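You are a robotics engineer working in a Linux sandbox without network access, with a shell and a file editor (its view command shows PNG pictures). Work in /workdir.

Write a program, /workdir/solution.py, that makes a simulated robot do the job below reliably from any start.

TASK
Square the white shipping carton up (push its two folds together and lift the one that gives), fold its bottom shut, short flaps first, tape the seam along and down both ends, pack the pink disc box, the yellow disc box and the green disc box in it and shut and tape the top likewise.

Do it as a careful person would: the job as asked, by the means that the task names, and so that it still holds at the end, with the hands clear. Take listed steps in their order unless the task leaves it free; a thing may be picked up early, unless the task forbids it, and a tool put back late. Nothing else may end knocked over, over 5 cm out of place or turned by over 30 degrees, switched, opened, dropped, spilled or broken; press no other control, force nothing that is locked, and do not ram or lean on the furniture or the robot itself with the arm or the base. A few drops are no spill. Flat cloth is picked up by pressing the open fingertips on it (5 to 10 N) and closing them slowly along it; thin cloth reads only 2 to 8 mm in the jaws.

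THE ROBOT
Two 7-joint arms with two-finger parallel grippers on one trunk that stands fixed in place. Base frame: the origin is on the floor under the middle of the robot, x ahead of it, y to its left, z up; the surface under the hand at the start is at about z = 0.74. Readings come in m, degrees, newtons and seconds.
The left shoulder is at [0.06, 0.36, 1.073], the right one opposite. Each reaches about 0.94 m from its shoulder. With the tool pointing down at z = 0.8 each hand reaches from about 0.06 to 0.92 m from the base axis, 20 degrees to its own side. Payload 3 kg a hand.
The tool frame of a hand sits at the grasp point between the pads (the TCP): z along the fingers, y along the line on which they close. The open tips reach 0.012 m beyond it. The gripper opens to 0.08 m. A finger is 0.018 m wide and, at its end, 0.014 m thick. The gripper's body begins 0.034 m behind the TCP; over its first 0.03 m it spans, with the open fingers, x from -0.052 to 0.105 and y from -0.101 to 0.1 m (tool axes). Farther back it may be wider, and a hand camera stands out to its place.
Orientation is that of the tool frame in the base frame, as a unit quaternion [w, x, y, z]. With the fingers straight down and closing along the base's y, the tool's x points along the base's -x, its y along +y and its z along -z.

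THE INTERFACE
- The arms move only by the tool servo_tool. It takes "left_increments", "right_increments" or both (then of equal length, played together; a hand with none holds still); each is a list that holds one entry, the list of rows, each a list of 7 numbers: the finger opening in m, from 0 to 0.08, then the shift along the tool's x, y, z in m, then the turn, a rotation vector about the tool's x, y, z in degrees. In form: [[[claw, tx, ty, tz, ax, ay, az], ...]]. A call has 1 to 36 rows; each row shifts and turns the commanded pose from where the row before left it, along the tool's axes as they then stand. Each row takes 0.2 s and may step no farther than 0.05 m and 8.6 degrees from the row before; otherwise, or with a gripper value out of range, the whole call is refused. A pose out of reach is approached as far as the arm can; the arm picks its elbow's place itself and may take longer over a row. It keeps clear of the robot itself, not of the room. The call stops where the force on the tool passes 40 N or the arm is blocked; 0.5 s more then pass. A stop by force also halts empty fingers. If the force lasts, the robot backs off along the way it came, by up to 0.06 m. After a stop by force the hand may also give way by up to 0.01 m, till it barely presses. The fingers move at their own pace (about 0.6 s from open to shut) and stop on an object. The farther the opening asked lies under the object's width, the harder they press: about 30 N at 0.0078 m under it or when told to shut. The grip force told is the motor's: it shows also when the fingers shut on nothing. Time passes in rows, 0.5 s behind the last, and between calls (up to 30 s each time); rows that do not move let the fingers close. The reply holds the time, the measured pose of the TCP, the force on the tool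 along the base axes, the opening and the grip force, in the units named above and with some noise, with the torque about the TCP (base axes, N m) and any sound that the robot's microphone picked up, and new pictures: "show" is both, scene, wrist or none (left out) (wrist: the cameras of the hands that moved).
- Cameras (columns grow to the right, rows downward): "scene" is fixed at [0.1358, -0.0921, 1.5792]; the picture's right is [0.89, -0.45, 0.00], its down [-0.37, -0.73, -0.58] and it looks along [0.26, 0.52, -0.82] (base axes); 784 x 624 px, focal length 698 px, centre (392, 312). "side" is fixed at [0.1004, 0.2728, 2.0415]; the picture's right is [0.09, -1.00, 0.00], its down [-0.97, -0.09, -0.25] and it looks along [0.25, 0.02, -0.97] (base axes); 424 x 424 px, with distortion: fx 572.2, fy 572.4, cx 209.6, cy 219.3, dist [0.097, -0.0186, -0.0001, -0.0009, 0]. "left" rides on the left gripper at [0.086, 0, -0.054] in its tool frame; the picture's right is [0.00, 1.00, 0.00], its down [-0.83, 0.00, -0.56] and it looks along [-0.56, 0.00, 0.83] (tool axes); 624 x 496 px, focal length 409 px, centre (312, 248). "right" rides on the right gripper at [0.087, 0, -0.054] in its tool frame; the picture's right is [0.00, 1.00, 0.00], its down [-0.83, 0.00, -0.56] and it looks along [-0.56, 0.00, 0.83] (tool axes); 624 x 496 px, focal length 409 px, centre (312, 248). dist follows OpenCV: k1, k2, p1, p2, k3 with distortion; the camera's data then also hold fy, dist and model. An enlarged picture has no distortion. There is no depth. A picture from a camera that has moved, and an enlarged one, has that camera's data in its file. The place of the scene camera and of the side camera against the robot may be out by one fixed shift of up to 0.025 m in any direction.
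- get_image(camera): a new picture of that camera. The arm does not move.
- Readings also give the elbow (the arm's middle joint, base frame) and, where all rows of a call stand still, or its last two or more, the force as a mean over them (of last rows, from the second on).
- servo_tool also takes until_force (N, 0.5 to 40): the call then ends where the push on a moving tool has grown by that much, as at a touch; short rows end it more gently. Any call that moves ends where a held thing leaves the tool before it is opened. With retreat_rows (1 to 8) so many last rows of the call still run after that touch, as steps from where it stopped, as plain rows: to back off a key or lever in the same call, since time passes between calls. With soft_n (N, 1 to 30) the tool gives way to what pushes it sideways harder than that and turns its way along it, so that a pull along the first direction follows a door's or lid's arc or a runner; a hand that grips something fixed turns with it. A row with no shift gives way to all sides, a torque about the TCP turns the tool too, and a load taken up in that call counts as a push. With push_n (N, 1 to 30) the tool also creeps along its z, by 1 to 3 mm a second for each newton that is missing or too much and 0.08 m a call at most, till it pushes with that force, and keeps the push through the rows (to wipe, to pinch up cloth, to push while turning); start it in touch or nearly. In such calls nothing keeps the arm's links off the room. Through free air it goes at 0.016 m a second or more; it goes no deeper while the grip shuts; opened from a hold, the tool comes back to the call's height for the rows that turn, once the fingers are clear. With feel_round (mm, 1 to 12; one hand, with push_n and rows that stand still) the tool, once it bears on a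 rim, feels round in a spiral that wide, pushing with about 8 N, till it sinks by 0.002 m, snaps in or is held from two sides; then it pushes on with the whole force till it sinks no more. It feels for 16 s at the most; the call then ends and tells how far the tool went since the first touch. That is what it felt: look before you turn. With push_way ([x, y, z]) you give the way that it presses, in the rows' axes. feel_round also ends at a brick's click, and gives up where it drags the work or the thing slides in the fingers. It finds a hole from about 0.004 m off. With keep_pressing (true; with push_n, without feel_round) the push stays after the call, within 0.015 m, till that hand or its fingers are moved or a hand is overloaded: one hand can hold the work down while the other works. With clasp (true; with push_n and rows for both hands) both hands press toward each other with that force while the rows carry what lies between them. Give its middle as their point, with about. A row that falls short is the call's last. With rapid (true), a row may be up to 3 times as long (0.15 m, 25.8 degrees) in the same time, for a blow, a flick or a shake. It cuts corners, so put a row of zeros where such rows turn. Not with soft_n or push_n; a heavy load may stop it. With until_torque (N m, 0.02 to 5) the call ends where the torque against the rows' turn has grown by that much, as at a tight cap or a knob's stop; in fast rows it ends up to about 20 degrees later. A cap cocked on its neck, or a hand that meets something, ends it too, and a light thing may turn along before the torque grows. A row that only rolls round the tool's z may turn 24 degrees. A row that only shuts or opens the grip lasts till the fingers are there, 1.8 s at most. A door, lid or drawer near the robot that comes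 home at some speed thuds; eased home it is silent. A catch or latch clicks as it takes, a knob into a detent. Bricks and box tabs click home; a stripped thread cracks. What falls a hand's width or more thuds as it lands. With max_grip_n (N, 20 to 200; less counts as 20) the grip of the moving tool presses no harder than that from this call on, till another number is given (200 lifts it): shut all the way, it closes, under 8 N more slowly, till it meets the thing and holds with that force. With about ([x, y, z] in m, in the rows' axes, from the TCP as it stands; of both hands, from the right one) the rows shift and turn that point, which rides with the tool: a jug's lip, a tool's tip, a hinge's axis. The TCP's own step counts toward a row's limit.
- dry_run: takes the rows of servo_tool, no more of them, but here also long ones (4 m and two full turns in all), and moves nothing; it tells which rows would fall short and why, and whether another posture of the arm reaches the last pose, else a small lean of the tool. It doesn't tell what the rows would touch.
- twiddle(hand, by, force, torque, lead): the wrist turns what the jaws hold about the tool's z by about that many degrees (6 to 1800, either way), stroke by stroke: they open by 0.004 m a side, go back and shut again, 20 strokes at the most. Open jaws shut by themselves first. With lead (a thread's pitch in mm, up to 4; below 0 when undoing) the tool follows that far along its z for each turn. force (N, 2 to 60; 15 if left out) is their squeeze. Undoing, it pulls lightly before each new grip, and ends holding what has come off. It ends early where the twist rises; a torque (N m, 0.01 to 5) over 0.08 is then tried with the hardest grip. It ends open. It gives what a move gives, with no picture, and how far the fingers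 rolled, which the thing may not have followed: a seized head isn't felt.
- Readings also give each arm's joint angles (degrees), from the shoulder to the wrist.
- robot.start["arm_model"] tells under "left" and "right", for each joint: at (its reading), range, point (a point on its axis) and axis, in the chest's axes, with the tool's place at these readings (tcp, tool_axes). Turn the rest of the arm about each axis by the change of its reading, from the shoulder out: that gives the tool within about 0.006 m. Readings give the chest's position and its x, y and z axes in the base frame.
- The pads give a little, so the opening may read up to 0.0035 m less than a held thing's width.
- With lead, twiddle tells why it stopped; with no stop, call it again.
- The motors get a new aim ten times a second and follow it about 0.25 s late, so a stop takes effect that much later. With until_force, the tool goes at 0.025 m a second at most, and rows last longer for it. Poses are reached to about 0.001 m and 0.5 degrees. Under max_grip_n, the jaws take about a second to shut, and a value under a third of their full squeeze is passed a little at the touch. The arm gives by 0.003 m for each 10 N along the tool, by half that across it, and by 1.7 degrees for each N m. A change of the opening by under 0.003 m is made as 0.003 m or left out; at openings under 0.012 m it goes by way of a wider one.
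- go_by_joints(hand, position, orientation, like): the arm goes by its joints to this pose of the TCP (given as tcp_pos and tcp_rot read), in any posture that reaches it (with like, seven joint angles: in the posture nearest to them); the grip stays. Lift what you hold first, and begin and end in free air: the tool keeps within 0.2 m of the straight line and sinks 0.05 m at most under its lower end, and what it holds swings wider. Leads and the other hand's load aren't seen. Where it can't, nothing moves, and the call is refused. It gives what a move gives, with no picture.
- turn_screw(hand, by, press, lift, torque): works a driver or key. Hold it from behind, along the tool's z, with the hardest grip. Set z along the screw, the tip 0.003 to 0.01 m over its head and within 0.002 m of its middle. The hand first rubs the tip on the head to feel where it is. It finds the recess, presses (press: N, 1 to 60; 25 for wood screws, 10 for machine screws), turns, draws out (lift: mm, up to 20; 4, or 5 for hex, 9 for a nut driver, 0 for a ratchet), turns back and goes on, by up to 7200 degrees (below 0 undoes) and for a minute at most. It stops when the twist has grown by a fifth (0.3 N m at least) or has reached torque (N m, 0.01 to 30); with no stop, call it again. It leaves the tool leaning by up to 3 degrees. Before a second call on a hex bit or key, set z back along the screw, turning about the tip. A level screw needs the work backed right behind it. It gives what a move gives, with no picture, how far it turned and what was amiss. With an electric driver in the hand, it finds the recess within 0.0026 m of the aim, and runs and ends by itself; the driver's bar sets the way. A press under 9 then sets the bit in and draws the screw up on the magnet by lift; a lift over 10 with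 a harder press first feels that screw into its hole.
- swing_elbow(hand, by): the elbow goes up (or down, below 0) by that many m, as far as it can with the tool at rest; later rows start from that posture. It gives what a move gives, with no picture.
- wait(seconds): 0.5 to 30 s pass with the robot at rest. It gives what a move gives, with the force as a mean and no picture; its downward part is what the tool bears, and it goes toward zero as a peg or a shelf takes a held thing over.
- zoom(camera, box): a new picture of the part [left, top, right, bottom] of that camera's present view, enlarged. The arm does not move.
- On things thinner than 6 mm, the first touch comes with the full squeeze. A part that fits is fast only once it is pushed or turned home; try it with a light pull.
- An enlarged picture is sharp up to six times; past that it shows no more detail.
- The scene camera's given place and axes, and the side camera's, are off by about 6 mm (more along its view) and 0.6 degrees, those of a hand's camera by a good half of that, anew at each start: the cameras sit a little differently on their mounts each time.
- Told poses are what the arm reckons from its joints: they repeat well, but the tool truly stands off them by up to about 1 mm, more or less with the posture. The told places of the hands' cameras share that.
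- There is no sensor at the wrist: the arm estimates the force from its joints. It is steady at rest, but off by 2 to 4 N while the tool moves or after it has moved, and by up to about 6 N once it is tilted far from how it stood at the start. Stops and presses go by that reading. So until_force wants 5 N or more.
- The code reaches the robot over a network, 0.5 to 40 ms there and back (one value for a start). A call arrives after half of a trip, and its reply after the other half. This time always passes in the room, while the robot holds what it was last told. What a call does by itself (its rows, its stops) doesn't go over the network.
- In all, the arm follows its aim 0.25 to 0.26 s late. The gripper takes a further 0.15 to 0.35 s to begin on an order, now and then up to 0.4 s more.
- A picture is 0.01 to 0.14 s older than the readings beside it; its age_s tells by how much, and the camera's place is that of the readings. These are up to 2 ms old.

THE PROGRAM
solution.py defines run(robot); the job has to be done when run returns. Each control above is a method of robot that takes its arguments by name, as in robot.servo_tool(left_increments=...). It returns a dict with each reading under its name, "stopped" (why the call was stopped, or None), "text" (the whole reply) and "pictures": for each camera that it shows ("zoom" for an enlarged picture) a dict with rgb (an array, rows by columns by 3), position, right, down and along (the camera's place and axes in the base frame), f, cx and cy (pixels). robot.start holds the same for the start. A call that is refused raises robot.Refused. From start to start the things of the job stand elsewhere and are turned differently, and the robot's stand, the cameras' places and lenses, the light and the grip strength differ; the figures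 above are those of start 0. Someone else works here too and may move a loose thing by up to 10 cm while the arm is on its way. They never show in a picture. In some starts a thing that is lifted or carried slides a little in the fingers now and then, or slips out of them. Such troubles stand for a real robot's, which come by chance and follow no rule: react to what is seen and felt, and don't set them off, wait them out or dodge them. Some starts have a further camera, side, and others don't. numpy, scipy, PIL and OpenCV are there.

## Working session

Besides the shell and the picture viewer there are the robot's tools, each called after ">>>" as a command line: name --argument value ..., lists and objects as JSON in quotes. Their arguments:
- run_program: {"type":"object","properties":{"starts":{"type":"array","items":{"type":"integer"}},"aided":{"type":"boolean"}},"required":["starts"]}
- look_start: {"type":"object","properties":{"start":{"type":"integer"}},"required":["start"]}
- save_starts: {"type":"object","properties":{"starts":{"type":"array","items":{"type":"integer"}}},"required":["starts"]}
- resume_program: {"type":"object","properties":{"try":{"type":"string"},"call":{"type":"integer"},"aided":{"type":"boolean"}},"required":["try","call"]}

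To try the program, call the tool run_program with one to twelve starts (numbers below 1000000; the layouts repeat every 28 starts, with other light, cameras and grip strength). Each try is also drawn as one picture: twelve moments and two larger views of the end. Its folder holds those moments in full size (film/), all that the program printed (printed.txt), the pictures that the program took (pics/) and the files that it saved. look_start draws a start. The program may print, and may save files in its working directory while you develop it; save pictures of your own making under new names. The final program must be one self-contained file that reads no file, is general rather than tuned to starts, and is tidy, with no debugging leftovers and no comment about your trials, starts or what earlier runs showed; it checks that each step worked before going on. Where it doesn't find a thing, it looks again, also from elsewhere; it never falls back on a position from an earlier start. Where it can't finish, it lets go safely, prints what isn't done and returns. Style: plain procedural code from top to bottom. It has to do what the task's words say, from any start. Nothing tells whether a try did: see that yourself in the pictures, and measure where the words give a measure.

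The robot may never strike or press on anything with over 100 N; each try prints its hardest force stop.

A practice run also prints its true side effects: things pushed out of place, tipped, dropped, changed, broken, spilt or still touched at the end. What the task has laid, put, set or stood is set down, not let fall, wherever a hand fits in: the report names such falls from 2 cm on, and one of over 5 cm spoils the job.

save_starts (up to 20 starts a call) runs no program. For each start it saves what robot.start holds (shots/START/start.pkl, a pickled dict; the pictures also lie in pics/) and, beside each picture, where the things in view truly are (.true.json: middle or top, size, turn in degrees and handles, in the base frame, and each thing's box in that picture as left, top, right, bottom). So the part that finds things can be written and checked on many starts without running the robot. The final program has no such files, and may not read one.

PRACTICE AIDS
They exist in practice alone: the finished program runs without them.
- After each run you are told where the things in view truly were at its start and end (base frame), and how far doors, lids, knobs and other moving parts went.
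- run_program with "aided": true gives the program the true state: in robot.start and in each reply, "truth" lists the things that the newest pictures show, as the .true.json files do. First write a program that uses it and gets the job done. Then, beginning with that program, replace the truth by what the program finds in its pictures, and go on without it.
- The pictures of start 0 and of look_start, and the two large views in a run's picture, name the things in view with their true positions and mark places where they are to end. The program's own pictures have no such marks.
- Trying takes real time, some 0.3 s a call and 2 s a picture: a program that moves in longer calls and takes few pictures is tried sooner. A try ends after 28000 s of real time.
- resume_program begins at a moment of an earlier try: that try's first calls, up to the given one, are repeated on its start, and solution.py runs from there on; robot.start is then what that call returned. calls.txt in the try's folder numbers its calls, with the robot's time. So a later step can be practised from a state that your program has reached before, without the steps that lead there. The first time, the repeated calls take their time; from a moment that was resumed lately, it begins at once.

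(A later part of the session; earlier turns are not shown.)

View /workdir/runs/130_start146/film.png

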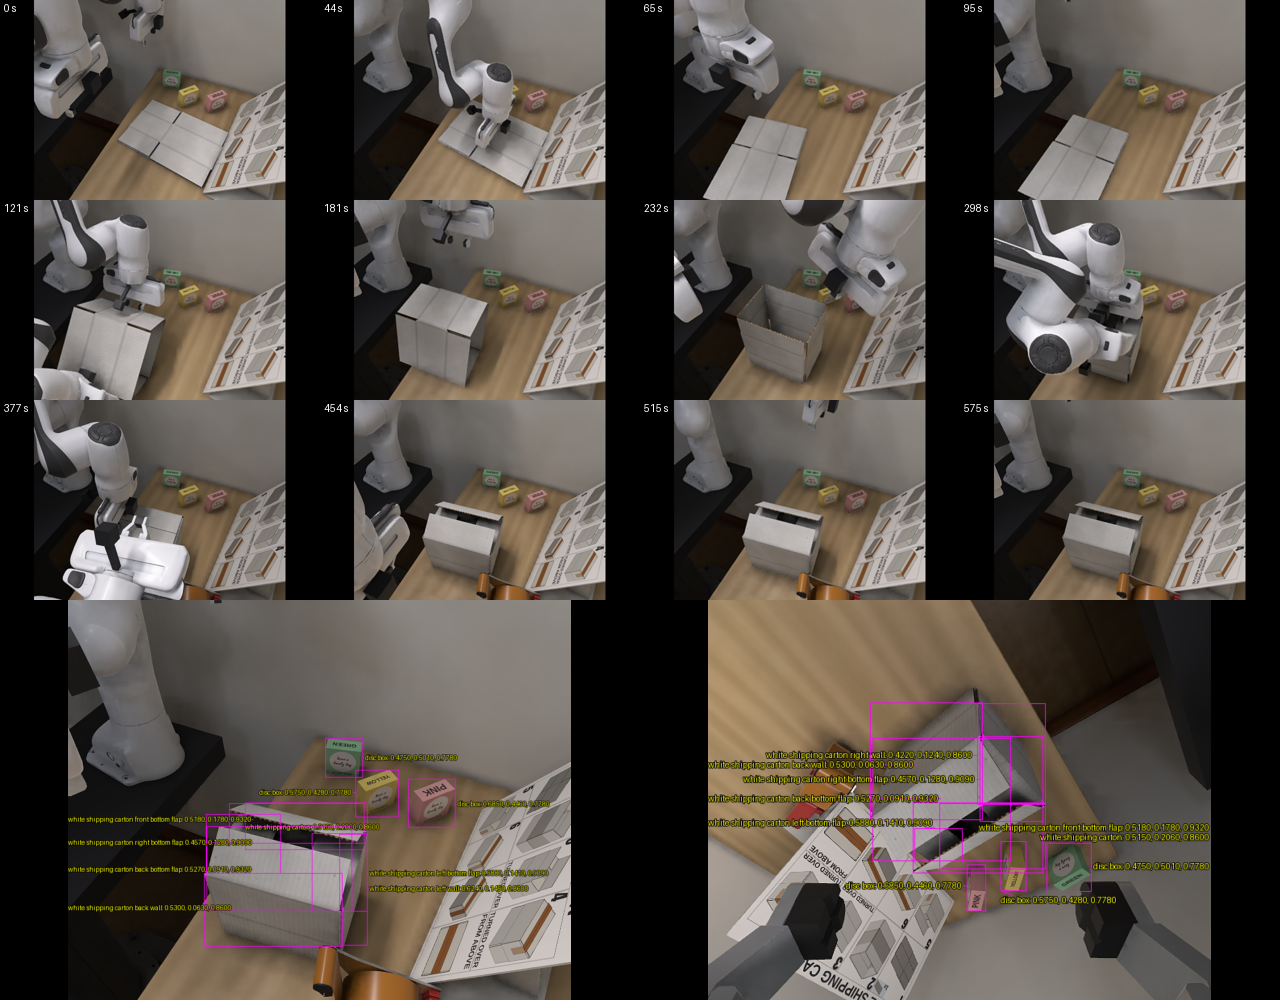

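```bash
cd /workdir; cat src/find.py; cat gv.py; grep -n "see \|SNAG\|thud" runs/130_start146/log.txt | sed -n 1,60p; ls runs/130_start146/pics | head -100
```

```text
# ---------------------------------------------------------------- finding things

def look(*cameras):
    return [prepare(camera, S['robot'].get_image(camera=camera)['pictures'][camera]) for camera in cameras or HANDS]


def look_at(target, way, slope=62, distance=0.42):
    """The views of a target, about along a way, from the hand on its side: none if that hand cannot get there."""
    hand = 'right' if (target - placed(0 * Z, S['work'])) @ heading(S['work'][2] + 90) < -0.05 else S['lead']
    paths = [[looking(target, rot(Z, turn) @ way, slope - lower, distance)]
             for lower in (0, 12) for turn in (0, -25, 25, -50, 50)]
    try:
        make_way(hand, paths[0])
        reach(hand, *paths, way_made=True)
    except Snag:
        return []
    return look(hand)


def lookouts(guess, close=False):
    """Views from where the hands are, then from over the place where a thing should be, and from over each part of the table."""
    if not close:
        yield look()
    targets = [placed(np.array([0.25, -aside, 0]), S['at']['wall']) for aside in (0.45, 0.15, 0.75)]
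    for target in targets if guess is None else [placed(0.05 * Z, guess)] + targets:
        views = look_at(target, S['inward'])
        if views:
            yield views


def find(*guesses, sights=None):
    """Each guess is a name and a pose or None. Notes the pose of the one that is seen best, and gives its name and the views."""
    for views in sights or lookouts(guesses[0][1]):
        name, pose, score, share = max(((name,) + spot(name, guess, views) for name, guess in guesses), key=lambda fit: fit[2])
        judge(name, pose, share)  # dev
        if share > 0.42 and score > 12:
            S['at'][name] = pose
            return name, views
    raise Snag('the %s is not found' % guesses[0][0])


def find_again(name, close=False):
    find((name, S['at'][name]), sights=lookouts(S['at'][name], close))
    return S['at'][name]


def forget(*names):
    for name in names:
        S['at'].pop(name, None)


def find_upright_or_fallen(thing):
    """Looks closely at a box or the gun, which may have fallen on another face. Gives the name that it then goes by."""
    names = sorted((name for name in SHAPES if thing in name), key=len)
    guess = next(S['at'][name] for name in names if name in S['at'])
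    found = find(*((name, guess) for name in names), sights=lookouts(guess, True))[0]
    forget(*(name for name in names if name != found))
    return found


def note_table(pose):
    S['at']['wall'] = pose
    S.update(inward=heading(pose[2]), corner=placed(0 * Z, pose))
    S['wall'] = heading(pose[2] + 90), S['corner'] @ heading(pose[2] + 90) + 0.012


def survey():
    """Finds the table and all that stands on it, and how the hands' cameras sit on their mounts."""
    first = look(*HANDS, 'scene')
    table = find_table(first)
    if table is None:
        move(*(raised(S[hand], 0.05) for hand in HANDS))
        raise Snag('the table is not seen')
    note_table(refine(first[:2], table_shape, table, (30, 22, 14, 9, 6)))
    S['work'] = np.r_[placed(np.array([0.2, -0.43, 0]), table)[:2], table[2]]
    S['lead'] = HANDS[int(S['work'][1] < -0.1)]
    park(*HANDS)
    views = look()
    seen = [(table_shape, refine(views + first[:2], table_shape, S['at']['wall'], (22, 14, 9, 6)))]
    seen += [(SHAPES[name], pose) for name in THINGS for pose, _, share in [spot(name, None, views)] if share > 0.3]
    note_table(calibrate(views + first[:2], seen)[0])
    print('   table', I(S['at']['wall'] * (1e3, 1e3, 1)))  # dev
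    for name in THINGS:
        find((name, None), sights=itertools.chain([[mounted(view, S['mounts']) for view in views]], lookouts(None, True)))
    S.update(form='flat carton', slots=SLOTS, lane=S['wall'][1] - placed(0 * Z, S['at']['tape gun']) @ S['wall'][0])


def carton():
    return S['at'][S['form']]


def see_carton(form, guess, *flaps):
    """Parks the hands, and tells whether the carton has taken this form, near the guess. Notes it, and these flaps' angles."""
    park(*HANDS)
    before, (S['form'], views) = S['form'], find((form, guess), (S['form'], carton()))
    if S['form'] != before:
        del S['at'][before]
    if flaps:
        S['at'][S['form']] = fit_flaps(views, SHAPES[S['form']], carton(), flaps)
        print('     flaps', I(carton()[3:]))  # dev
    print('     truth', brief(S['T']))  # dev
    S['views'] = views
    return S['form'] == form


def same_place(pose, other, shift=0.008, turn=4):
    return np.linalg.norm(pose[:2] - other[:2]) < shift and abs(wrap(pose[2] - other[2], 180)) < turn


def seen_again(name, *hands):
    """A thing's pose as these hands see it now, if it is near where it was."""
    shape, views = SHAPES[name], look(*hands)
    tries = [refine(views, shape, S['at'][name], (first, 14, 9, 6, 4, 3)) for first in (14, 30)]
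    pose = max(tries, key=lambda at: agreement(views, shape, at, 3))
    share = agreement(views, shape, pose, 3)[1]
    judge(name, pose, share, 'again')  # dev
    return pose if share > 0.4 and same_place(pose, S['at'][name], 0.012, 12) else None


def approach(name, go, *hands):
    """go(pose) takes the hands over a thing. It is called anew if the thing has been moved meanwhile. Gives what go gives."""
    for _ in range(4):
        planned = S['at'][name]
        outcome, pose = go(planned), seen_again(name, *hands)
        if pose is not None and same_place(pose, planned):
            return outcome
        park(*hands)
        if same_place(find_again(name, name in BOXES), planned):
            return go(S['at'][name])
    raise Snag('the %s does not stay in its place' % name)
"""gv.py folder n [n...]: draws the noted poses into the looks of a run -> v/a.png"""
import sys,os; os.environ['OMP_NUM_THREADS']='1'
from vis import *
for f in ('paths','room'): exec(open('src/%s.py'%f).read())
def getg(folder,n):
    pics,T,K=pickle.load(open('runs/%s/g%02d.pkl'%(folder,n),'rb')); S.update(K)
    return [dict(prepare(c,p),rgb=p['rgb']) for c,p in pics.items() if c in HANDS],T
if __name__=='__main__':
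    out=[]
    for n in sys.argv[2:]:
        V,T=getg(sys.argv[1],int(n.rstrip('-')))
        out+=draw(V,[] if n.endswith('-') else [(SHAPES[k],p) for k,p in S['at'].items() if k in SHAPES])
    if len(out)%2: out.append(out[0]*0)
    cv2.imwrite('v/a.png',np.vstack([np.hstack(out[i:i+2])[100:] for i in range(0,len(out),2)]))
3:  see pink 683,446,50 q0.75 
4:  see yell 574,427,50 q0.76 
5:  see gree 474,499,13 q0.79 
6:  see tapegun 625,-116,25 q0.86 
7:  see leaf 764,291,-6 q0.87 
8:  see flatcart 583,240,82 q0.64 
17:  see flatcart 452,83,8 q0.66 
24:  see flatcart 445,79,1 q0.66 
28:  see lyinslee 443,125,1,16,-3,0,0,-1 q0.57 
33:  see stanslee 521,135,1,3,2,0,0,-1 q0.50 
38:  see stanslee 522,134,5,-1,63,62,-1,-3 q0.54 
45:  see stanslee 522,135,6,0,82,81,52,52 q0.62 
49:  see tapegun 624,-114,22 q0.85 
54:     !! t=377.3 heard: thud
56:SNAG Trouble while trying to tape the bottom: a move was stopped: stopped in row 1 (right hand): the held thing left the tool; the commanded pose is now the measured one.
60:  see stanslee 522,134,6,0,86,80,52,52 q0.61 
63:SNAG It has not worked to tape the bottom.
64:  see tapegunonitsroll 730,111,172 q0.36 
65:  see tapegun 848,113,115 q0.33 
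66:  see falltapegun 739,134,78 q0.39 
67:  see falltapegun 774,235,224 q0.46 
68:SNAG Trouble while trying to tape the bottom: the tape gun is not found.
71:  see stanslee 522,134,6,0,88,80,52,52 q0.62 
74:SNAG It has not worked to tape the bottom.
75:  see tapegunonitsroll 731,112,172 q0.36 
76:  see tapegun 856,168,201 q0.31 
77:  see tapegunonitsroll 880,176,156 q0.47 
78:  see falltapegun 774,233,224 q0.47 
79:SNAG Trouble while trying to tape the bottom: the tape gun is not found.
82:  see stanslee 522,134,6,0,88,80,52,52 q0.63 
85:SNAG It has not worked to tape the bottom.
86:  see tapegun 956,158,20 q0.29 
87:  see tapegun 862,143,161 q0.33 
88:  see tapegun 824,84,78 q0.32 
89:  see falltapegun 789,252,217 q0.40 
90:SNAG Trouble while trying to tape the bottom: the tape gun is not found.
93:  see stanslee 522,134,6,0,88,81,52,52 q0.63 
96:SNAG It has not worked to tape the bottom.
97:  see tapegunonitsroll 811,-19,205 q0.40 
98:  see tapegun 838,188,235 q0.30 
99:  see tapegun 861,127,174 q0.34 
100:  see falltapegun 801,249,211 q0.45 
101:SNAG Trouble while trying to tape the bottom: the tape gun is not found.
104:  see stanslee 522,134,6,0,89,81,52,51 q0.62 
107:SNAG It has not worked to tape the bottom.
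108:  see tapegunonitsroll 733,113,172 q0.35 
109:  see tapegun 841,112,100 q0.27 
110:  see tapegun 848,151,214 q0.34 
111:  see falltapegun 725,238,250 q0.44 
112:SNAG Trouble while trying to tape the bottom: the tape gun is not found.
115:  see stanslee 522,134,6,0,88,80,52,51 q0.61 
118:SNAG It has not worked to tape the bottom.
000_left.json
000_left.png
000_right.json
000_right.png
000_scene.json
000_scene.png
000_side.json
000_side.png
001_left.json
001_left.png
002_right.json
002_right.png
003_scene.json
003_scene.png
008_left.json
008_left.png
009_right.json
009_right.png
013_left.json
013_left.png
014_right.json
014_right.png
029_left.json
029_left.png
030_right.json
030_right.png
034_left.json
034_left.png
035_right.json
035_right.png
047_left.json
047_left.png
048_right.json
048_right.png
055_left.json
055_left.png
056_right.json
056_right.png
077_left.json
077_left.png
078_right.json
078_right.png
083_left.json
083_left.png
084_right.json
084_right.png
097_left.json
097_left.png
098_right.json
098_right.png
105_left.json
105_left.png
106_right.json
106_right.png
117_left.json
117_left.png
118_right.json
118_right.png
124_left.json
124_left.png
125_right.json
125_right.png
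141_left.json
141_left.png
142_right.json
142_right.png
143_left.json
143_left.png
144_right.json
144_right.png
150_left.json
150_left.png
154_right.json
154_right.png
160_right.json
160_right.png
165_scene.json
165_scene.png
176_left.json
176_left.png
177_right.json
177_right.png
181_right.json
181_right.png
185_left.json
185_left.png
188_left.json
188_left.png
192_right.json
192_right.png
193_scene.json
193_scene.png
201_left.json
201_left.png
202_right.json
202_right.png
205_right.json
205_right.png
208_left.json
208_left.png
```

```bash
cd /workdir; cat src/job.py
```

```text
# ---------------------------------------------------------------- taking hold and letting go

def grip(hand, least, most, what, squeeze=200):
    if not least < set_jaws(hand, 0.0, squeeze) < most:
        raise Snag('the %s does not sit in the hand' % what)


def withdraw(hand, opening, by=0.05):
    set_jaws(hand, opening)
    S['held'].pop(hand, None)
    work(**{hand: backed(S[hand], by)}, step=0.01)


def put_back(hand):
    """Sets what the hand holds down where it was taken."""
    home = S['held'][hand]
    if np.linalg.norm((S[hand][0] - home[0])[:2]) > 0.01:
        reach(hand, [home])
    if not servo(**{hand: raised(home, 0.03)}, step=0.012):
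        servo(**{hand: raised(home, -0.004)}, step=0.003, until_force=6)
    pause(1)
    note('down', hand)  # dev
    if 'gun place' in S and jaws(hand) > 0.015:
        S['at']['tape gun'] = S.pop('gun place')
    withdraw(hand, float(np.clip(jaws(hand) + 0.02, 0.05, 0.08)))


def let_go():
    """Sets down what the hands hold, and takes them up. A hand that holds the carton down is the last to leave."""
    pause(1)
    for hand in HANDS:
        sync(hand)
        if jaws(hand) < 0.015:
            S['held'].pop(hand, None)
    for hand in list(S['held']):
        servo(**{hand: above(hand, S[hand])}, step=0.01)
    for hand in HANDS:
        if hand not in S['held'] and S[hand][2] == 0:
            if jaws(hand) > 0.0012:
                servo(**{hand: shifted(hand, -0.04 * Z)}, step=0.004, until_force=6)
            servo(**{hand: S[hand][:2] + (min(jaws(hand) + 0.015, 0.08),)}, hold=3)
        servo(**{hand: shifted(hand, 0.015 * (Z - S[hand][1][:, 2]))}, step=0.005)
    for hand in HANDS:
        servo(**{hand: above(hand, S[hand])}, step=0.015)
    for hand in list(S['held']):
        put_back(hand)


# ---------------------------------------------------------------- making room

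def carried_along(pose, start, end):
    """Where a hand's pose goes if it rides on a thing that goes from start to end."""
    turn = rot(Z, end[2] - start[2])
    return placed(0 * Z, end) + turn @ (pose[0] - placed(0 * Z, start)), turn @ pose[1], pose[2]


def lower_onto(name, hand, grasp, peek=None):
    """Makes the grasp true by where the hand sees the thing from nearby, and feels its way to it:
    along the fingers, or straight down if it has looked from another pose."""
    move(**{hand: peek or backed(grasp, PEEK)}, step=0.025)
    seen = seen_again(name, hand)
    if seen is None:
        raise Snag('the %s is not where it was' % name)
    grasp, S['at'][name] = carried_along(grasp, S['at'][name], seen), seen
    for aside in (0, 0.0025, -0.0025, 0.005, -0.005):
        tried = moved(grasp, aside * grasp[1][:, 1])
        hover = raised(tried, 0.045) if peek else backed(tried, 0.033)
        move(**{hand: hover}, step=0.015)
        servo(**{hand: tried}, step=0.005, until_force=7)
        if np.linalg.norm(S[hand][0] - tried[0]) < 0.007:
            return
        print('     !! felt', I(measured(hand)[0] * 1e3))  # dev
        work(**{hand: hover}, step=0.008)
    raise Snag('the fingers do not get round the %s' % name)


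def drag(hand, path, step=0.002):
    """Open fingertips press on a thing and take it along the path; slowly, if it is hard."""
    move(**{hand: raised(path[0], 0.012)}, step=0.02)
    free = force(hand)[2]
    for depth in np.arange(0.003, 0.014, 0.002):
        work(**{hand: raised(path[0], -depth)}, step=0.7 * step, hold=2)
        note('press', hand)  # dev
        if force(hand)[2] - free > 8:
            break
    work(**{hand: [raised(pose, -depth) for pose in path]}, step=step, turn=430 * step, hold=2)
    note('dragged', hand)  # dev
    work(**{hand: shifted(hand, 0.03 * Z)}, step=0.01)


def slide_box(name, kept_clear):
    """Slides a box to a place where it is in nobody's way and easy to grasp. Tells whether there was such a way."""
    def go(_):
        options = sliding_paths(name, kept_clear)
        return options[reach(hand, *(path for _, path in options))]

    hand = S['lead']
    find_again(name, True)
    if not sliding_paths(name, kept_clear):
        return False
    goal, (peek, hold, there) = approach(name, go, hand)
    print('   shift', name, I(S['at'][name] * (1e3, 1e3, 1)), I(goal * (1e3, 1e3, 1)), 'askew %d' % wrap(azimuth(hold[1][:, 0]) - S['at'][name][2], 180))  # dev
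    if name in COLOURS:
        lower_onto(name, hand, hold)
        grip(hand, 0.027, 0.078, name + ' box')
        there = there[:2] + (0.0,)
        work(**{hand: [raised(S[hand], 0.003), raised(there, 0.003), there]}, step=0.006, turn=4)
        withdraw(hand, hold[2])
    else:
        move(**{hand: peek}, step=0.025)
        drag(hand, [hold, there])
    S['at'][name] = goal
    find_again(name, True)
    return True


def shift_box(name, kept_clear):
    """Slides a box; if need be, after the boxes beside it that leave the hand no room. Tells whether it could."""
    if slide_box(name, kept_clear):
        return True
    others = other_things(name)
    for _, hold in itertools.islice(sliding_holds(name, [other for other in others if other not in BOXES]), 3):
        beside = [other for other in others if other in BOXES and room(way_down(hold), [other]) < 0.014]
        if beside and all(slide_box(other, np.vstack([kept_clear, way_down(hold)])) for other in beside):
            return slide_box(name, kept_clear)
    return False


def drag_flat_carton(goal, gain):
    """Open fingertips press on the carton's middle and take it along. They turn farther than it is to turn, as it lags."""
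    def go(flat):
        route = drag_route(flat, goal)
        print('   route', *[I(at * (1e3, 1e3, 1)) for at in route])  # dev
        paths = [[tip_at(placed(0.012 * Z, at), frame(-Z, heading(flat[2] + turn + gain * (at[2] - flat[2]))), 0.08)
                  for at in route] for turn in (90, 270)]
        return reach_either([(hand, path) for hand in HANDS[::-1] for path in paths])

    drag(*approach('flat carton', go, *HANDS), step=0.007)
    see_carton('flat carton', goal)


def clear_places():
    """Chooses where to work and where to square the carton up, and slides boxes out of the way; round one that cannot be slid
    it chooses anew. Gives the flat carton's place, and the points that must stay free."""
    movable = list(COLOURS)
    for _ in range(4):
        S['work'] = choose_work_place(movable)
        print('   work', I(S['work'] * (1e3, 1e3, 1)), S['dbg'])  # dev
        goal = choose_flat_place(carton(), S['work'], movable)
        print('   flat', I(goal * (1e3, 1e3, 1)), S['dbg'])  # dev
        needed = np.vstack([work_sweep(S['work']), flat_sweep(goal), dragging_sweep(carton(), goal)])
        movable = [colour for colour in movable if room(needed, [colour]) > 0.014 or shift_box(colour, needed)]
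        if room(needed, COLOURS) > 0.005:
            return goal, needed
    raise Snag('the boxes leave no room for the work')


def fetch_flat_carton():
    """Drags it till it is at its place, with its folds within reach. Gives its pose."""
    goal, gain = S['flat place'], 1.1
    for _ in range(6):
        if same_place(carton(), goal, 0.012, 5) and all(strain(hand, folding_outline(hand, carton())) < 15 for hand in HANDS):
            return carton()
        asked = wrap(goal[2] - carton()[2])
        drag_flat_carton(goal, gain)
        if abs(asked) > 8:
            gain = np.clip(gain / max(1 - wrap(goal[2] - carton()[2]) / asked, 0.1), 1, 2)
    raise Snag('the flat carton does not come to its place')


def lay_out():
    """Makes room, fetches far boxes while the way to them is free, and brings the flat carton to its place."""
    S['flat place'], needed = clear_places()
    for colour in COLOURS:
        if beyond_reach(S['at'][colour]) > 0.07:
            shift_box(colour, needed)
    fetch_flat_carton()


# ---------------------------------------------------------------- squaring the carton up and turning it over

def square_up():
    """Pushes the folds together and lifts them, well past square, as the card springs back. Leaves it on a short wall."""
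    def go(_):
        flat = fetch_flat_carton()
        wide = [raised(pose, 0.012) for pose in fold_poses(flat, 2, 0, -0.024, 0)]
        reach_both([[first] + path[::5] for first, path in zip(wide, fold_paths(flat, OPENING))])
        return flat, wide

    flat, wide = approach('flat carton', go, *HANDS)
    opening, aside = fold_paths(flat, OPENING), heading(flat[2] + 90)
    move(*wide, step=0.02)
    work(*(raised(path[0], 0.004) for path in opening), step=0.004)
    work(opening[0][0], opening[1][0], step=0.001)
    work(*opening, hold=2)
    pause(30)
    pause(15)
    work(*fold_paths(flat, EASING))
    work(shifted('left', 0.03 * (Z + aside)), shifted('right', 0.03 * Z - 0.02 * aside), step=0.006)


def is_squared():
    return see_carton('lying sleeve', lying_pose(carton()))


def stand_up(shut):
    """Pinches a long flap of the lying carton, and stands the carton at the work place with that end on top."""
    def go(lying):
        return reach_either(standing_paths(lying, S['work'], shut))

    hand, (before, pinch, *swing, off) = approach(S['form'], go, *HANDS)
    print('   stand', hand, round(90 - np.degrees(np.arccos(-pinch[1][2, 2]))))  # dev
    move(**{hand: before})
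    work(**{hand: pinch}, step=0.01)
    grip(hand, 0.0012, 0.006, 'flap')
    work(**{hand: swing}, step=0.008, turn=4, hold=2)
    set_jaws(hand, 0.04)
    work(**{hand: off}, step=0.01)


def stands(shut):
    return see_carton(standing_form(shut), opened(S['work'], 0 if shut else 5))


def standing_form(shut):
    return 'standing carton' if shut else 'standing sleeve'


def tip_over():
    """Takes the carton between both hands and lays it on its far end, with its mouth toward the robot."""
    pose, place, slopes = carton(), lying_place(S['work']), (50, 65)
    steep = slopes[reach_both(*(tipping_outline(pose, place, steep) for steep in slopes), dislike=1.5)]
    print('   steep', steep)  # dev
    work(*clasping_paths(pose, steep), step=0.01, until_force=10)
    work(*clasp_poses(pose, pose, 0, 0, -0.008, steep), step=0.008, hold=3)
    free = force('left') - force('right')
    for press in np.arange(0.002, 0.013, 0.0015):
        work(*clasp_poses(pose, pose, 0, 0, press, steep), step=0.004, hold=3)
        if (force('left') - force('right') - free) @ heading(pose[2] + 90) > 22:
            break
    else:
        raise Snag('the carton is not between the hands')
    work(*tipping_paths(pose, place, press, steep), step=0.006, turn=3, hold=2)
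    work(*clasp_poses(pose, place, 90, 0, -0.025, steep), step=0.006)


def lies():
    return see_carton('lying carton', opened(lying_place(S['work'])))


# ---------------------------------------------------------------- folding the flaps

SHORT_FLAPS, LONG_FLAPS = [4, 5], [6, 7]


def fold_short_flaps(packed):
    """Folds both at once, so that the carton stays where it is, and holds them past level till the creases have set."""
    def go(pose):
        far, near = (short_flap_path(pose, packed, end, 100 if packed else 105) for end in (1, -1))
        options = [led(far, near), led(near, far)]
        return options[reach_both(*([path[::5] for path in paths] for paths in options))]

    left, right = approach(S['form'], go, *HANDS)
    move(left[0], right[0], step=0.02)
    work(left, right)
    note('shorts', 'left', 'right')  # dev
    pause(20)
    work(left[:8:-1], right[:8:-1])


def short_flaps_folded(_):
    see_carton(S['form'], np.r_[carton()[:4], 62, 62, carton()[LONG_FLAPS]], *SHORT_FLAPS)
    return carton()[SHORT_FLAPS].min() > 35


def fold_long_flaps(packed):
    """The lead hand keeps the short flaps down till the first long flap lies on them, and then folds the second."""
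    def go(pose):
        keeping, second, first = long_flap_paths(pose, packed)
        reach_both(led(keeping[:1] + keeping + [second[0], second[-1]], first[:1] + first[-1:] * 5))
        return keeping, second, first, heading(pose[2] + 90)

    keeping, second, first, aside = approach(S['form'], go, *HANDS)
    move(*led(raised(keeping[0], 0.056), first[0]), step=0.02)
    work(*led(keeping[0], None), step=0.006, hold=2)
    work(*led(None, first), step=0.004)
    note('A', 'left', 'right')  # dev
    work(*led(keeping[1:] + second[:1], None), step=0.02)
    work(*led(second, None), step=0.004)
    work(*led(raised(second[-1], -0.0035), raised(first[-1], -0.0035)), hold=2)
    note('longs', 'left', 'right')  # dev
    pause(20)
    work(*led(second[:-7:-1], first[:-7:-1]), step=0.01)
    work(shifted('left', 0.02 * (Z + aside)), shifted('right', 0.02 * (Z - aside)), step=0.01)


def long_flaps_folded(_):
    see_carton(S['form'], opened(carton(), 0, 80, 50), *LONG_FLAPS)
    return carton()[LONG_FLAPS].min() > 30


def spread_long_flaps():
    """Bends both long flaps outward, so that the hand can go down to the rim between them."""
    def go(pose):
        paths = spreading_paths(pose)
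        reach_both([path[::5] for path in paths])
        return paths

    paths = approach(S['form'], go, *HANDS)
    move(*(raised(path[0], 0.03) for path in paths), step=0.02)
    work(*paths, step=0.006, hold=10)
    work(*([path[4], path[3], raised(path[3], 0.06)] for path in paths), step=0.01)


def long_flaps_spread():
    see_carton(S['form'], opened(carton(), 0, 0, -58), *LONG_FLAPS)
    return carton()[LONG_FLAPS].max() < -40


# ---------------------------------------------------------------- taping

def roll(top, ahead, *keys):
    """Takes the roller through these places (way, height, lean). Gives what was heard."""
    before = len(S['heard'])
    work(right=[rolling(top, ahead, *key) for key in keys], step=0.004, turn=3, hold=3)
    S['log'] += ' %s:%s%s' % (I(np.array(keys[-1][:2]) * 1e3).replace('-', ''), I([force('right') @ ahead] if abs(keys[-1][0]) > 0.1 else [force('right')[2]]), ('g%d' % (jaws('right') * 1e4 % 100) if jaws('right') > 0.022 else '') + ''.join(w[0].upper() for w in S['heard'][before:]))  # dev
    if not 0.018 < jaws('right') < 0.03:
        raise Snag('the tape gun does not sit in the hand')
    return S['heard'][before:]


def tape_is_cut():
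    return [sound for sound in S['heard'] if sound in ('rip', 'snap')][-1:] == ['snap']


def press_on(top, ahead, key, inward, free):
    """Takes the roller to a place, and inward from there till tape is heard to come off or it presses hard. Gives that place."""
    key, inward = np.array(key), np.array(inward)
    for _ in range(16):
        if 'rip' in roll(top, ahead, key) or (force('right') - free[0]) @ (inward[0] * ahead - inward[1] * Z) > 8 \
                or jaws('right') > free[1] + 0.001:
            return key
        key[:2] += 0.0015 * inward
    raise Snag('the roller does not meet the carton')


def tape_wall(top, ahead, way, heights, lean):
    roll(top, ahead, (way, heights[0], lean))
    free, inward = (force('right'), jaws('right')), -np.sign(way)
    for height in heights:
        way = press_on(top, ahead, (way, height, lean), (inward, 0), free)[0]
    return way


def run_tape(top, ahead, holding):
    """Up the far end, along the seam and down the near end, where tipping the gun back cuts the tape."""
    S['log'] = '   '  # dev
    move(right=[rolling(top, ahead, -0.13, 0.03, 5), rolling(top, ahead, -0.126, DOWN, 5)], step=0.01)
    way = tape_wall(top, ahead, -0.119, WALL_HEIGHTS[::-1], 5)
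    roll(top, ahead, (way - 0.004, 0.005, 5), (way, 0.016, 5), (-0.094, 0.016, 3))
    free = force('right'), jaws('right')
    height = press_on(top, ahead, (-0.094, 0.0135, 3), (0, -1), free)[1] - 0.001
    for way in (-0.078, -0.055, -0.03, 0, 0.03, 0.06, 0.094):
        roll(top, ahead, (way, height, np.interp(way, (-0.094, 0, 0.094), (3, -18, 34))))
        height += np.clip(0.0002 * (force('right')[2] - free[0][2] - 8), -0.001, 0.002)
        if way == 0:
            work(left=holding[1:5], step=0.02)
            work(left=holding[5], step=0.004, hold=2)
    roll(top, ahead, (0.103, height + 0.002, 42), (0.114, 0.01, 56), (0.121, 0.002, 70))
    way = tape_wall(top, ahead, 0.119, WALL_HEIGHTS, 76)
    for lean in range(44, 11, -4):
        if tape_is_cut() or 'snap' in roll(top, ahead, (way + 0.001, DOWN, lean)):
            break
    print(S.pop('log'))  # dev
    work(right=[rolling(top, ahead, 0.135, DOWN + 0.008, lean), rolling(top, ahead, 0.145, 0.06, lean)], step=0.012)


def take_gun(grasp):
    """Takes the gun by the handle with a finger against the roll, which keeps it from turning in the hand."""
    lower_onto('tape gun', 'right', grasp, gun_peek('tape gun', S['at']['tape gun'], grasp))
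    work(right=shifted('right', 0.011 * heading(S['at']['tape gun'][2])), step=0.002, hold=1)
    grip('right', 0.019, 0.025, 'tape gun')
    S['held']['right'] = carried_along(S['right'], S['at']['tape gun'], S.setdefault('gun place', S['at']['tape gun']))
    work(right=raised(S['right'], 0.02), step=0.005)
    gun_check()  # dev
    work(right=raised(S['right'], 0.06), step=0.012)


def tape_seam(packed):
    def go(pose):
        top, ahead, left = site(pose, rim_height(packed) + 0.0015)
        grasp, holding = gun_grasp(S['at']['tape gun']), holding_path(pose, packed)
        beside = [rolling(top - 0.03 * left, ahead, 0.02, 0.05, 5), rolling(top - 0.14 * left, ahead, -0.05, 0.035, 10)]
        reach_both((holding[:1] * 5 + holding + holding[-1:] * 7,
                    [grasp, raised(grasp, 0.08), beside[1]] + taping_path(pose, packed) + beside + [raised(grasp, 0.08)]))
        return top, ahead, grasp, holding, beside

    return_gun()
    find_again('tape gun')
    top, ahead, grasp, holding, beside = approach(S['form'], go, 'left')
    move(left=raised(holding[0], 0.06))
    work(left=holding[0], step=0.005, hold=2)
    take_gun(grasp)
    move(right=beside[1], step=0.02, turn=4)
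    run_tape(top, ahead, holding)
    work(left=raised(holding[-1], 0.06), step=0.01)
    work(right=beside + [raised(S['held']['right'], 0.08)], step=0.02, turn=4)
    put_back('right')


def drag_gun(name):
    def go(_):
        goal = handier_place(name)
        print('   shift gun', I(_ * (1e3, 1e3, 1)), I(goal * (1e3, 1e3, 1)))  # dev
        paths = dragging_paths(name, goal)
        return paths[reach('right', *paths)]

    drag('right', approach(name, go, 'right'))


def topple_gun(name):
    def go(_):
        paths = toppling_paths(name)
        return paths[reach('right', *paths)]

    grasp, *way = approach(name, go, 'right')
    print('   shift: topple', name, I(S['at'][name] * (1e3, 1e3, 1)))  # dev
    move(right=raised(grasp, 0.05), step=0.02)
    work(right=grasp, step=0.006, until_force=10)
    grip('right', 0.042, 0.06, 'tape gun')
    work(right=way[:2], step=0.015, turn=6)
    work(right=way[2:], step=0.008, turn=4, hold=2)
    withdraw('right', 0.08)
    S['at'][name] = S['gun place']


def turn_gun_over(name, path):
    (grasp, *up), (touching, *down) = path[:-7], path[-7:]
    lower_onto(name, 'right', grasp, gun_peek(name, S['at'][name], grasp))
    grip('right', 0.016, 0.025, 'tape gun', squeeze=20)
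    work(right=up, step=0.008, turn=4, hold=3)
    servo(right=raised(touching, -0.04), step=0.004, until_force=5)
    work(right=down, step=0.008, turn=4, hold=2)
    withdraw('right', 0.046)
    S['at'][name] = S['gun place']


def return_gun():
    """Takes the gun back to its place if it has slipped from the hand."""
    def go(gun):
        paths = returning_paths(name, gun)
        return paths[reach('right', *paths)]

    for _ in range(8):
        if 'gun place' not in S:
            return
        name = find_upright_or_fallen('tape gun')
        if name == 'tape gun' and same_place(S['at'][name], S['gun place'], 0.02, 12):
            del S['gun place']
        elif name in ON_EDGE:
            topple_gun(name)
        elif not returning_paths(name, S['at'][name]):
            drag_gun(name)
        elif name == 'tape gun':
            take_gun(approach(name, go, 'right')[0])
            put_back('right')
        else:
            turn_gun_over(name, approach(name, go, 'right'))
    raise Snag('the tape gun does not come back to its place')


def shows_tape(views, points):
    tones = [lookup(view['tone'], project(view, points)) for view in views]
    print('     tape', [round(float(np.mean(tone[:, :2].sum(1) > 0.5)), 2) for tone in tones])  # dev
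    return any(np.mean(tone[:, :2].sum(1) > 0.5) > 0.75 for tone in tones)


def is_taped(packed):
    """There is tape along the seam, as low as the flaps lie when they are flat, and down each end that a hand can look at."""
    see_carton(S['form'], opened(carton(), 0, 90, 90))
    views, top = S['views'], rim_height(packed) + 0.001
    pose = refine(views, SHAPES[S['form']], opened(carton(), 0, 90, 90), (6, 4, 3))
    if not shows_tape(views, placed(lattice(np.linspace(-0.095, 0.095, 20), (-0.008, 0.008), [top]), pose)):
        return False
    S['at'][S['form']] = pose
    for end in (-1, 1):
        points = placed(lattice([end * (LENGTH + 0.001)], (-0.008, 0, 0.008), top - np.linspace(0.02, 0.036, 5)), pose)
        if end > 0 or not shows_tape(views, points):
            closer = look_at(points.mean(0), -end * heading(pose[2]), 62, 0.36)
            if closer and not shows_tape(closer, points):
                return False
    return True


# ---------------------------------------------------------------- packing

def lift_box(name, grasp, width):
    hand = S['lead']
    lower_onto(name, hand, grasp)
    grip(hand, width - 0.004, width + 0.003, name + ' box')
    S['held'][hand] = S[hand]
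    work(**{hand: above(hand, S[hand])}, step=0.015)


def right_box(name):
    """Takes a fallen box by an edge, and stands it up with that edge on top."""
    def go(box):
        grasps = easy_grasps(name, box)
        return grasps[reach(hand, *([backed(grasp, PEEK), grasp] for grasp in grasps))]

    hand, places = S['lead'], upright_places(name)
    lift_box(name, approach(name, go, hand), 2 * BOX[0])
    goal = places[reach(hand, *([upright_hold(place)] for place in places))]
    print('   shift: right', name, I(S['at'][name] * (1e3, 1e3, 1)), I(goal * (1e3, 1e3, 1)))  # dev
    S['held'][hand], S['at'][name] = upright_hold(goal), goal
    put_back(hand)


def is_outside(colour):
    return colour in S['at'] or 'fallen ' + colour in S['at']


def make_handy(colour):
    """Stands a box up and slides it till it can be taken. If the next box leaves no room for that, that one is packed first."""
    for attempt in range(8):
        name = find_upright_or_fallen(colour)
        grasps = easy_grasps(name, S['at'][name])
        later = [other for other in COLOURS[COLOURS.index(colour) + 1:] if is_outside(other)]
        if grasps and name == colour:
            return
        if grasps and upright_places(name):
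            right_box(name)
        elif later and attempt > 1 or not shift_box(name, placed(slab(LENGTH, WIDTH, 0.04), carton())):
            if not (later and carry_out('pack the %s box' % later[0], pack, is_packed, later[0])):
                break
    raise Snag('the %s box cannot be taken' % colour)


def pack(colour):
    """Takes a box by its faces, a little off its middle, and stands it in the carton."""
    def go(box):
        grasps = easy_grasps(colour, box)
        whole_ways = [[grasp, above(hand, grasp), above(hand, put), put] for grasp in grasps]
        return grasps[reach(hand, *whole_ways, *([grasp] for grasp in grasps)) % len(grasps)]

    if not is_outside(colour):
        return
    make_handy(colour)
    hand, put = S['lead'], slot_pose(carton(), S['slots'][0])
    lift_box(colour, approach(colour, go, hand), 2 * BOX[1])
    reach(hand, [put])
    move(**{hand: raised(put, 0.17)}, step=0.02)
    if seen_again(S['form'], HANDS[hand == 'left']) is None:
        put = slot_pose(find_again(S['form']), S['slots'][0])
        move(**{hand: raised(put, 0.17)}, step=0.02, turn=6)
    servo(**{hand: put}, step=0.006, until_force=8)
    S['slots'] = S['slots'][1:] + S['slots'][:1]
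    note('in', hand)  # dev
    if S[hand][0][2] > put[0][2] + 0.025:
        raise Snag('the %s box does not go in' % colour)
    withdraw(hand, 0.037, 0.11)


def shows_inside(views, colour):
    points = placed(slab(LENGTH - 0.02, WIDTH - 0.015, 0.08), carton())
    print('     inside', [round(float(np.mean(likeness(lookup(view['tone'], project(view, points)), colour) > 0.4)), 2) for view in views])  # dev
    return any(np.mean(likeness(lookup(view['tone'], project(view, points)), colour) > 0.4) > 0.03 for view in views)


def is_packed(colour):
    see_carton(S['form'], carton())
    middle, ahead, _ = site(carton(), 0.05)
    if not (shows_inside(S['views'], colour) or shows_inside(look_at(middle, ahead, 80), colour)):
        return False
    forget(colour, 'fallen ' + colour)
    return True


# ---------------------------------------------------------------- the job

STEPS = [('look the table over', survey, None), ('bring the flat carton within reach', lay_out, None),
         ('square the carton up', square_up, is_squared), ('stand it bottom up', stand_up, stands, False),
         ('fold the short bottom flaps', fold_short_flaps, short_flaps_folded, False),
         ('fold the long bottom flaps', fold_long_flaps, long_flaps_folded, False),
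         ('tape the bottom', tape_seam, is_taped, False), ('put the tape gun back', return_gun, None),
         ('lay the carton down', tip_over, lies), ('stand it upright', stand_up, stands, True),
         ('spread the long top flaps', spread_long_flaps, long_flaps_spread),
         *[('pack the %s box' % colour, pack, is_packed, colour) for colour in COLOURS],
         ('fold the short top flaps', fold_short_flaps, short_flaps_folded, True),
         ('fold the long top flaps', fold_long_flaps, long_flaps_folded, True),
         ('tape the top', tape_seam, is_taped, True), ('put the tape gun back', return_gun, None)]


def carry_out(words, action, check, *arguments):
    """Does a step, and again if it has not worked. Tells whether it is done."""
    if not mark(words): return False  # dev
    for _ in range(6):
        try:
            action(*arguments)
            if check is None or check(*arguments):
                return True
        except (Snag, S['robot'].Refused) as snag:
            print('Trouble while trying to %s: %s.' % (words, snag))
            trouble()  # dev
            let_go()
            if check is not None and check(*arguments):
                return True
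        print('It has not worked to %s.' % words)
    return False


def run(robot):
    begin(robot)
    to_do = list(STEPS)
    RESUMING(robot, to_do)  # dev
    try:
        while to_do and carry_out(*to_do[0]):
            del to_do[0]
    except Exception as error:
        print('Cannot go on: %r.' % error)
        CRASHED()  # dev
    try:
        if to_do:
            let_go()
        if 'work' in S:
            park(*HANDS)
    except (Snag, robot.Refused) as snag:
        print('The hands stay where they are: %s.' % snag)
    print('Not done: %s.' % '; '.join(words for words, *_ in to_do) if to_do else 'The carton is packed and taped.')
```

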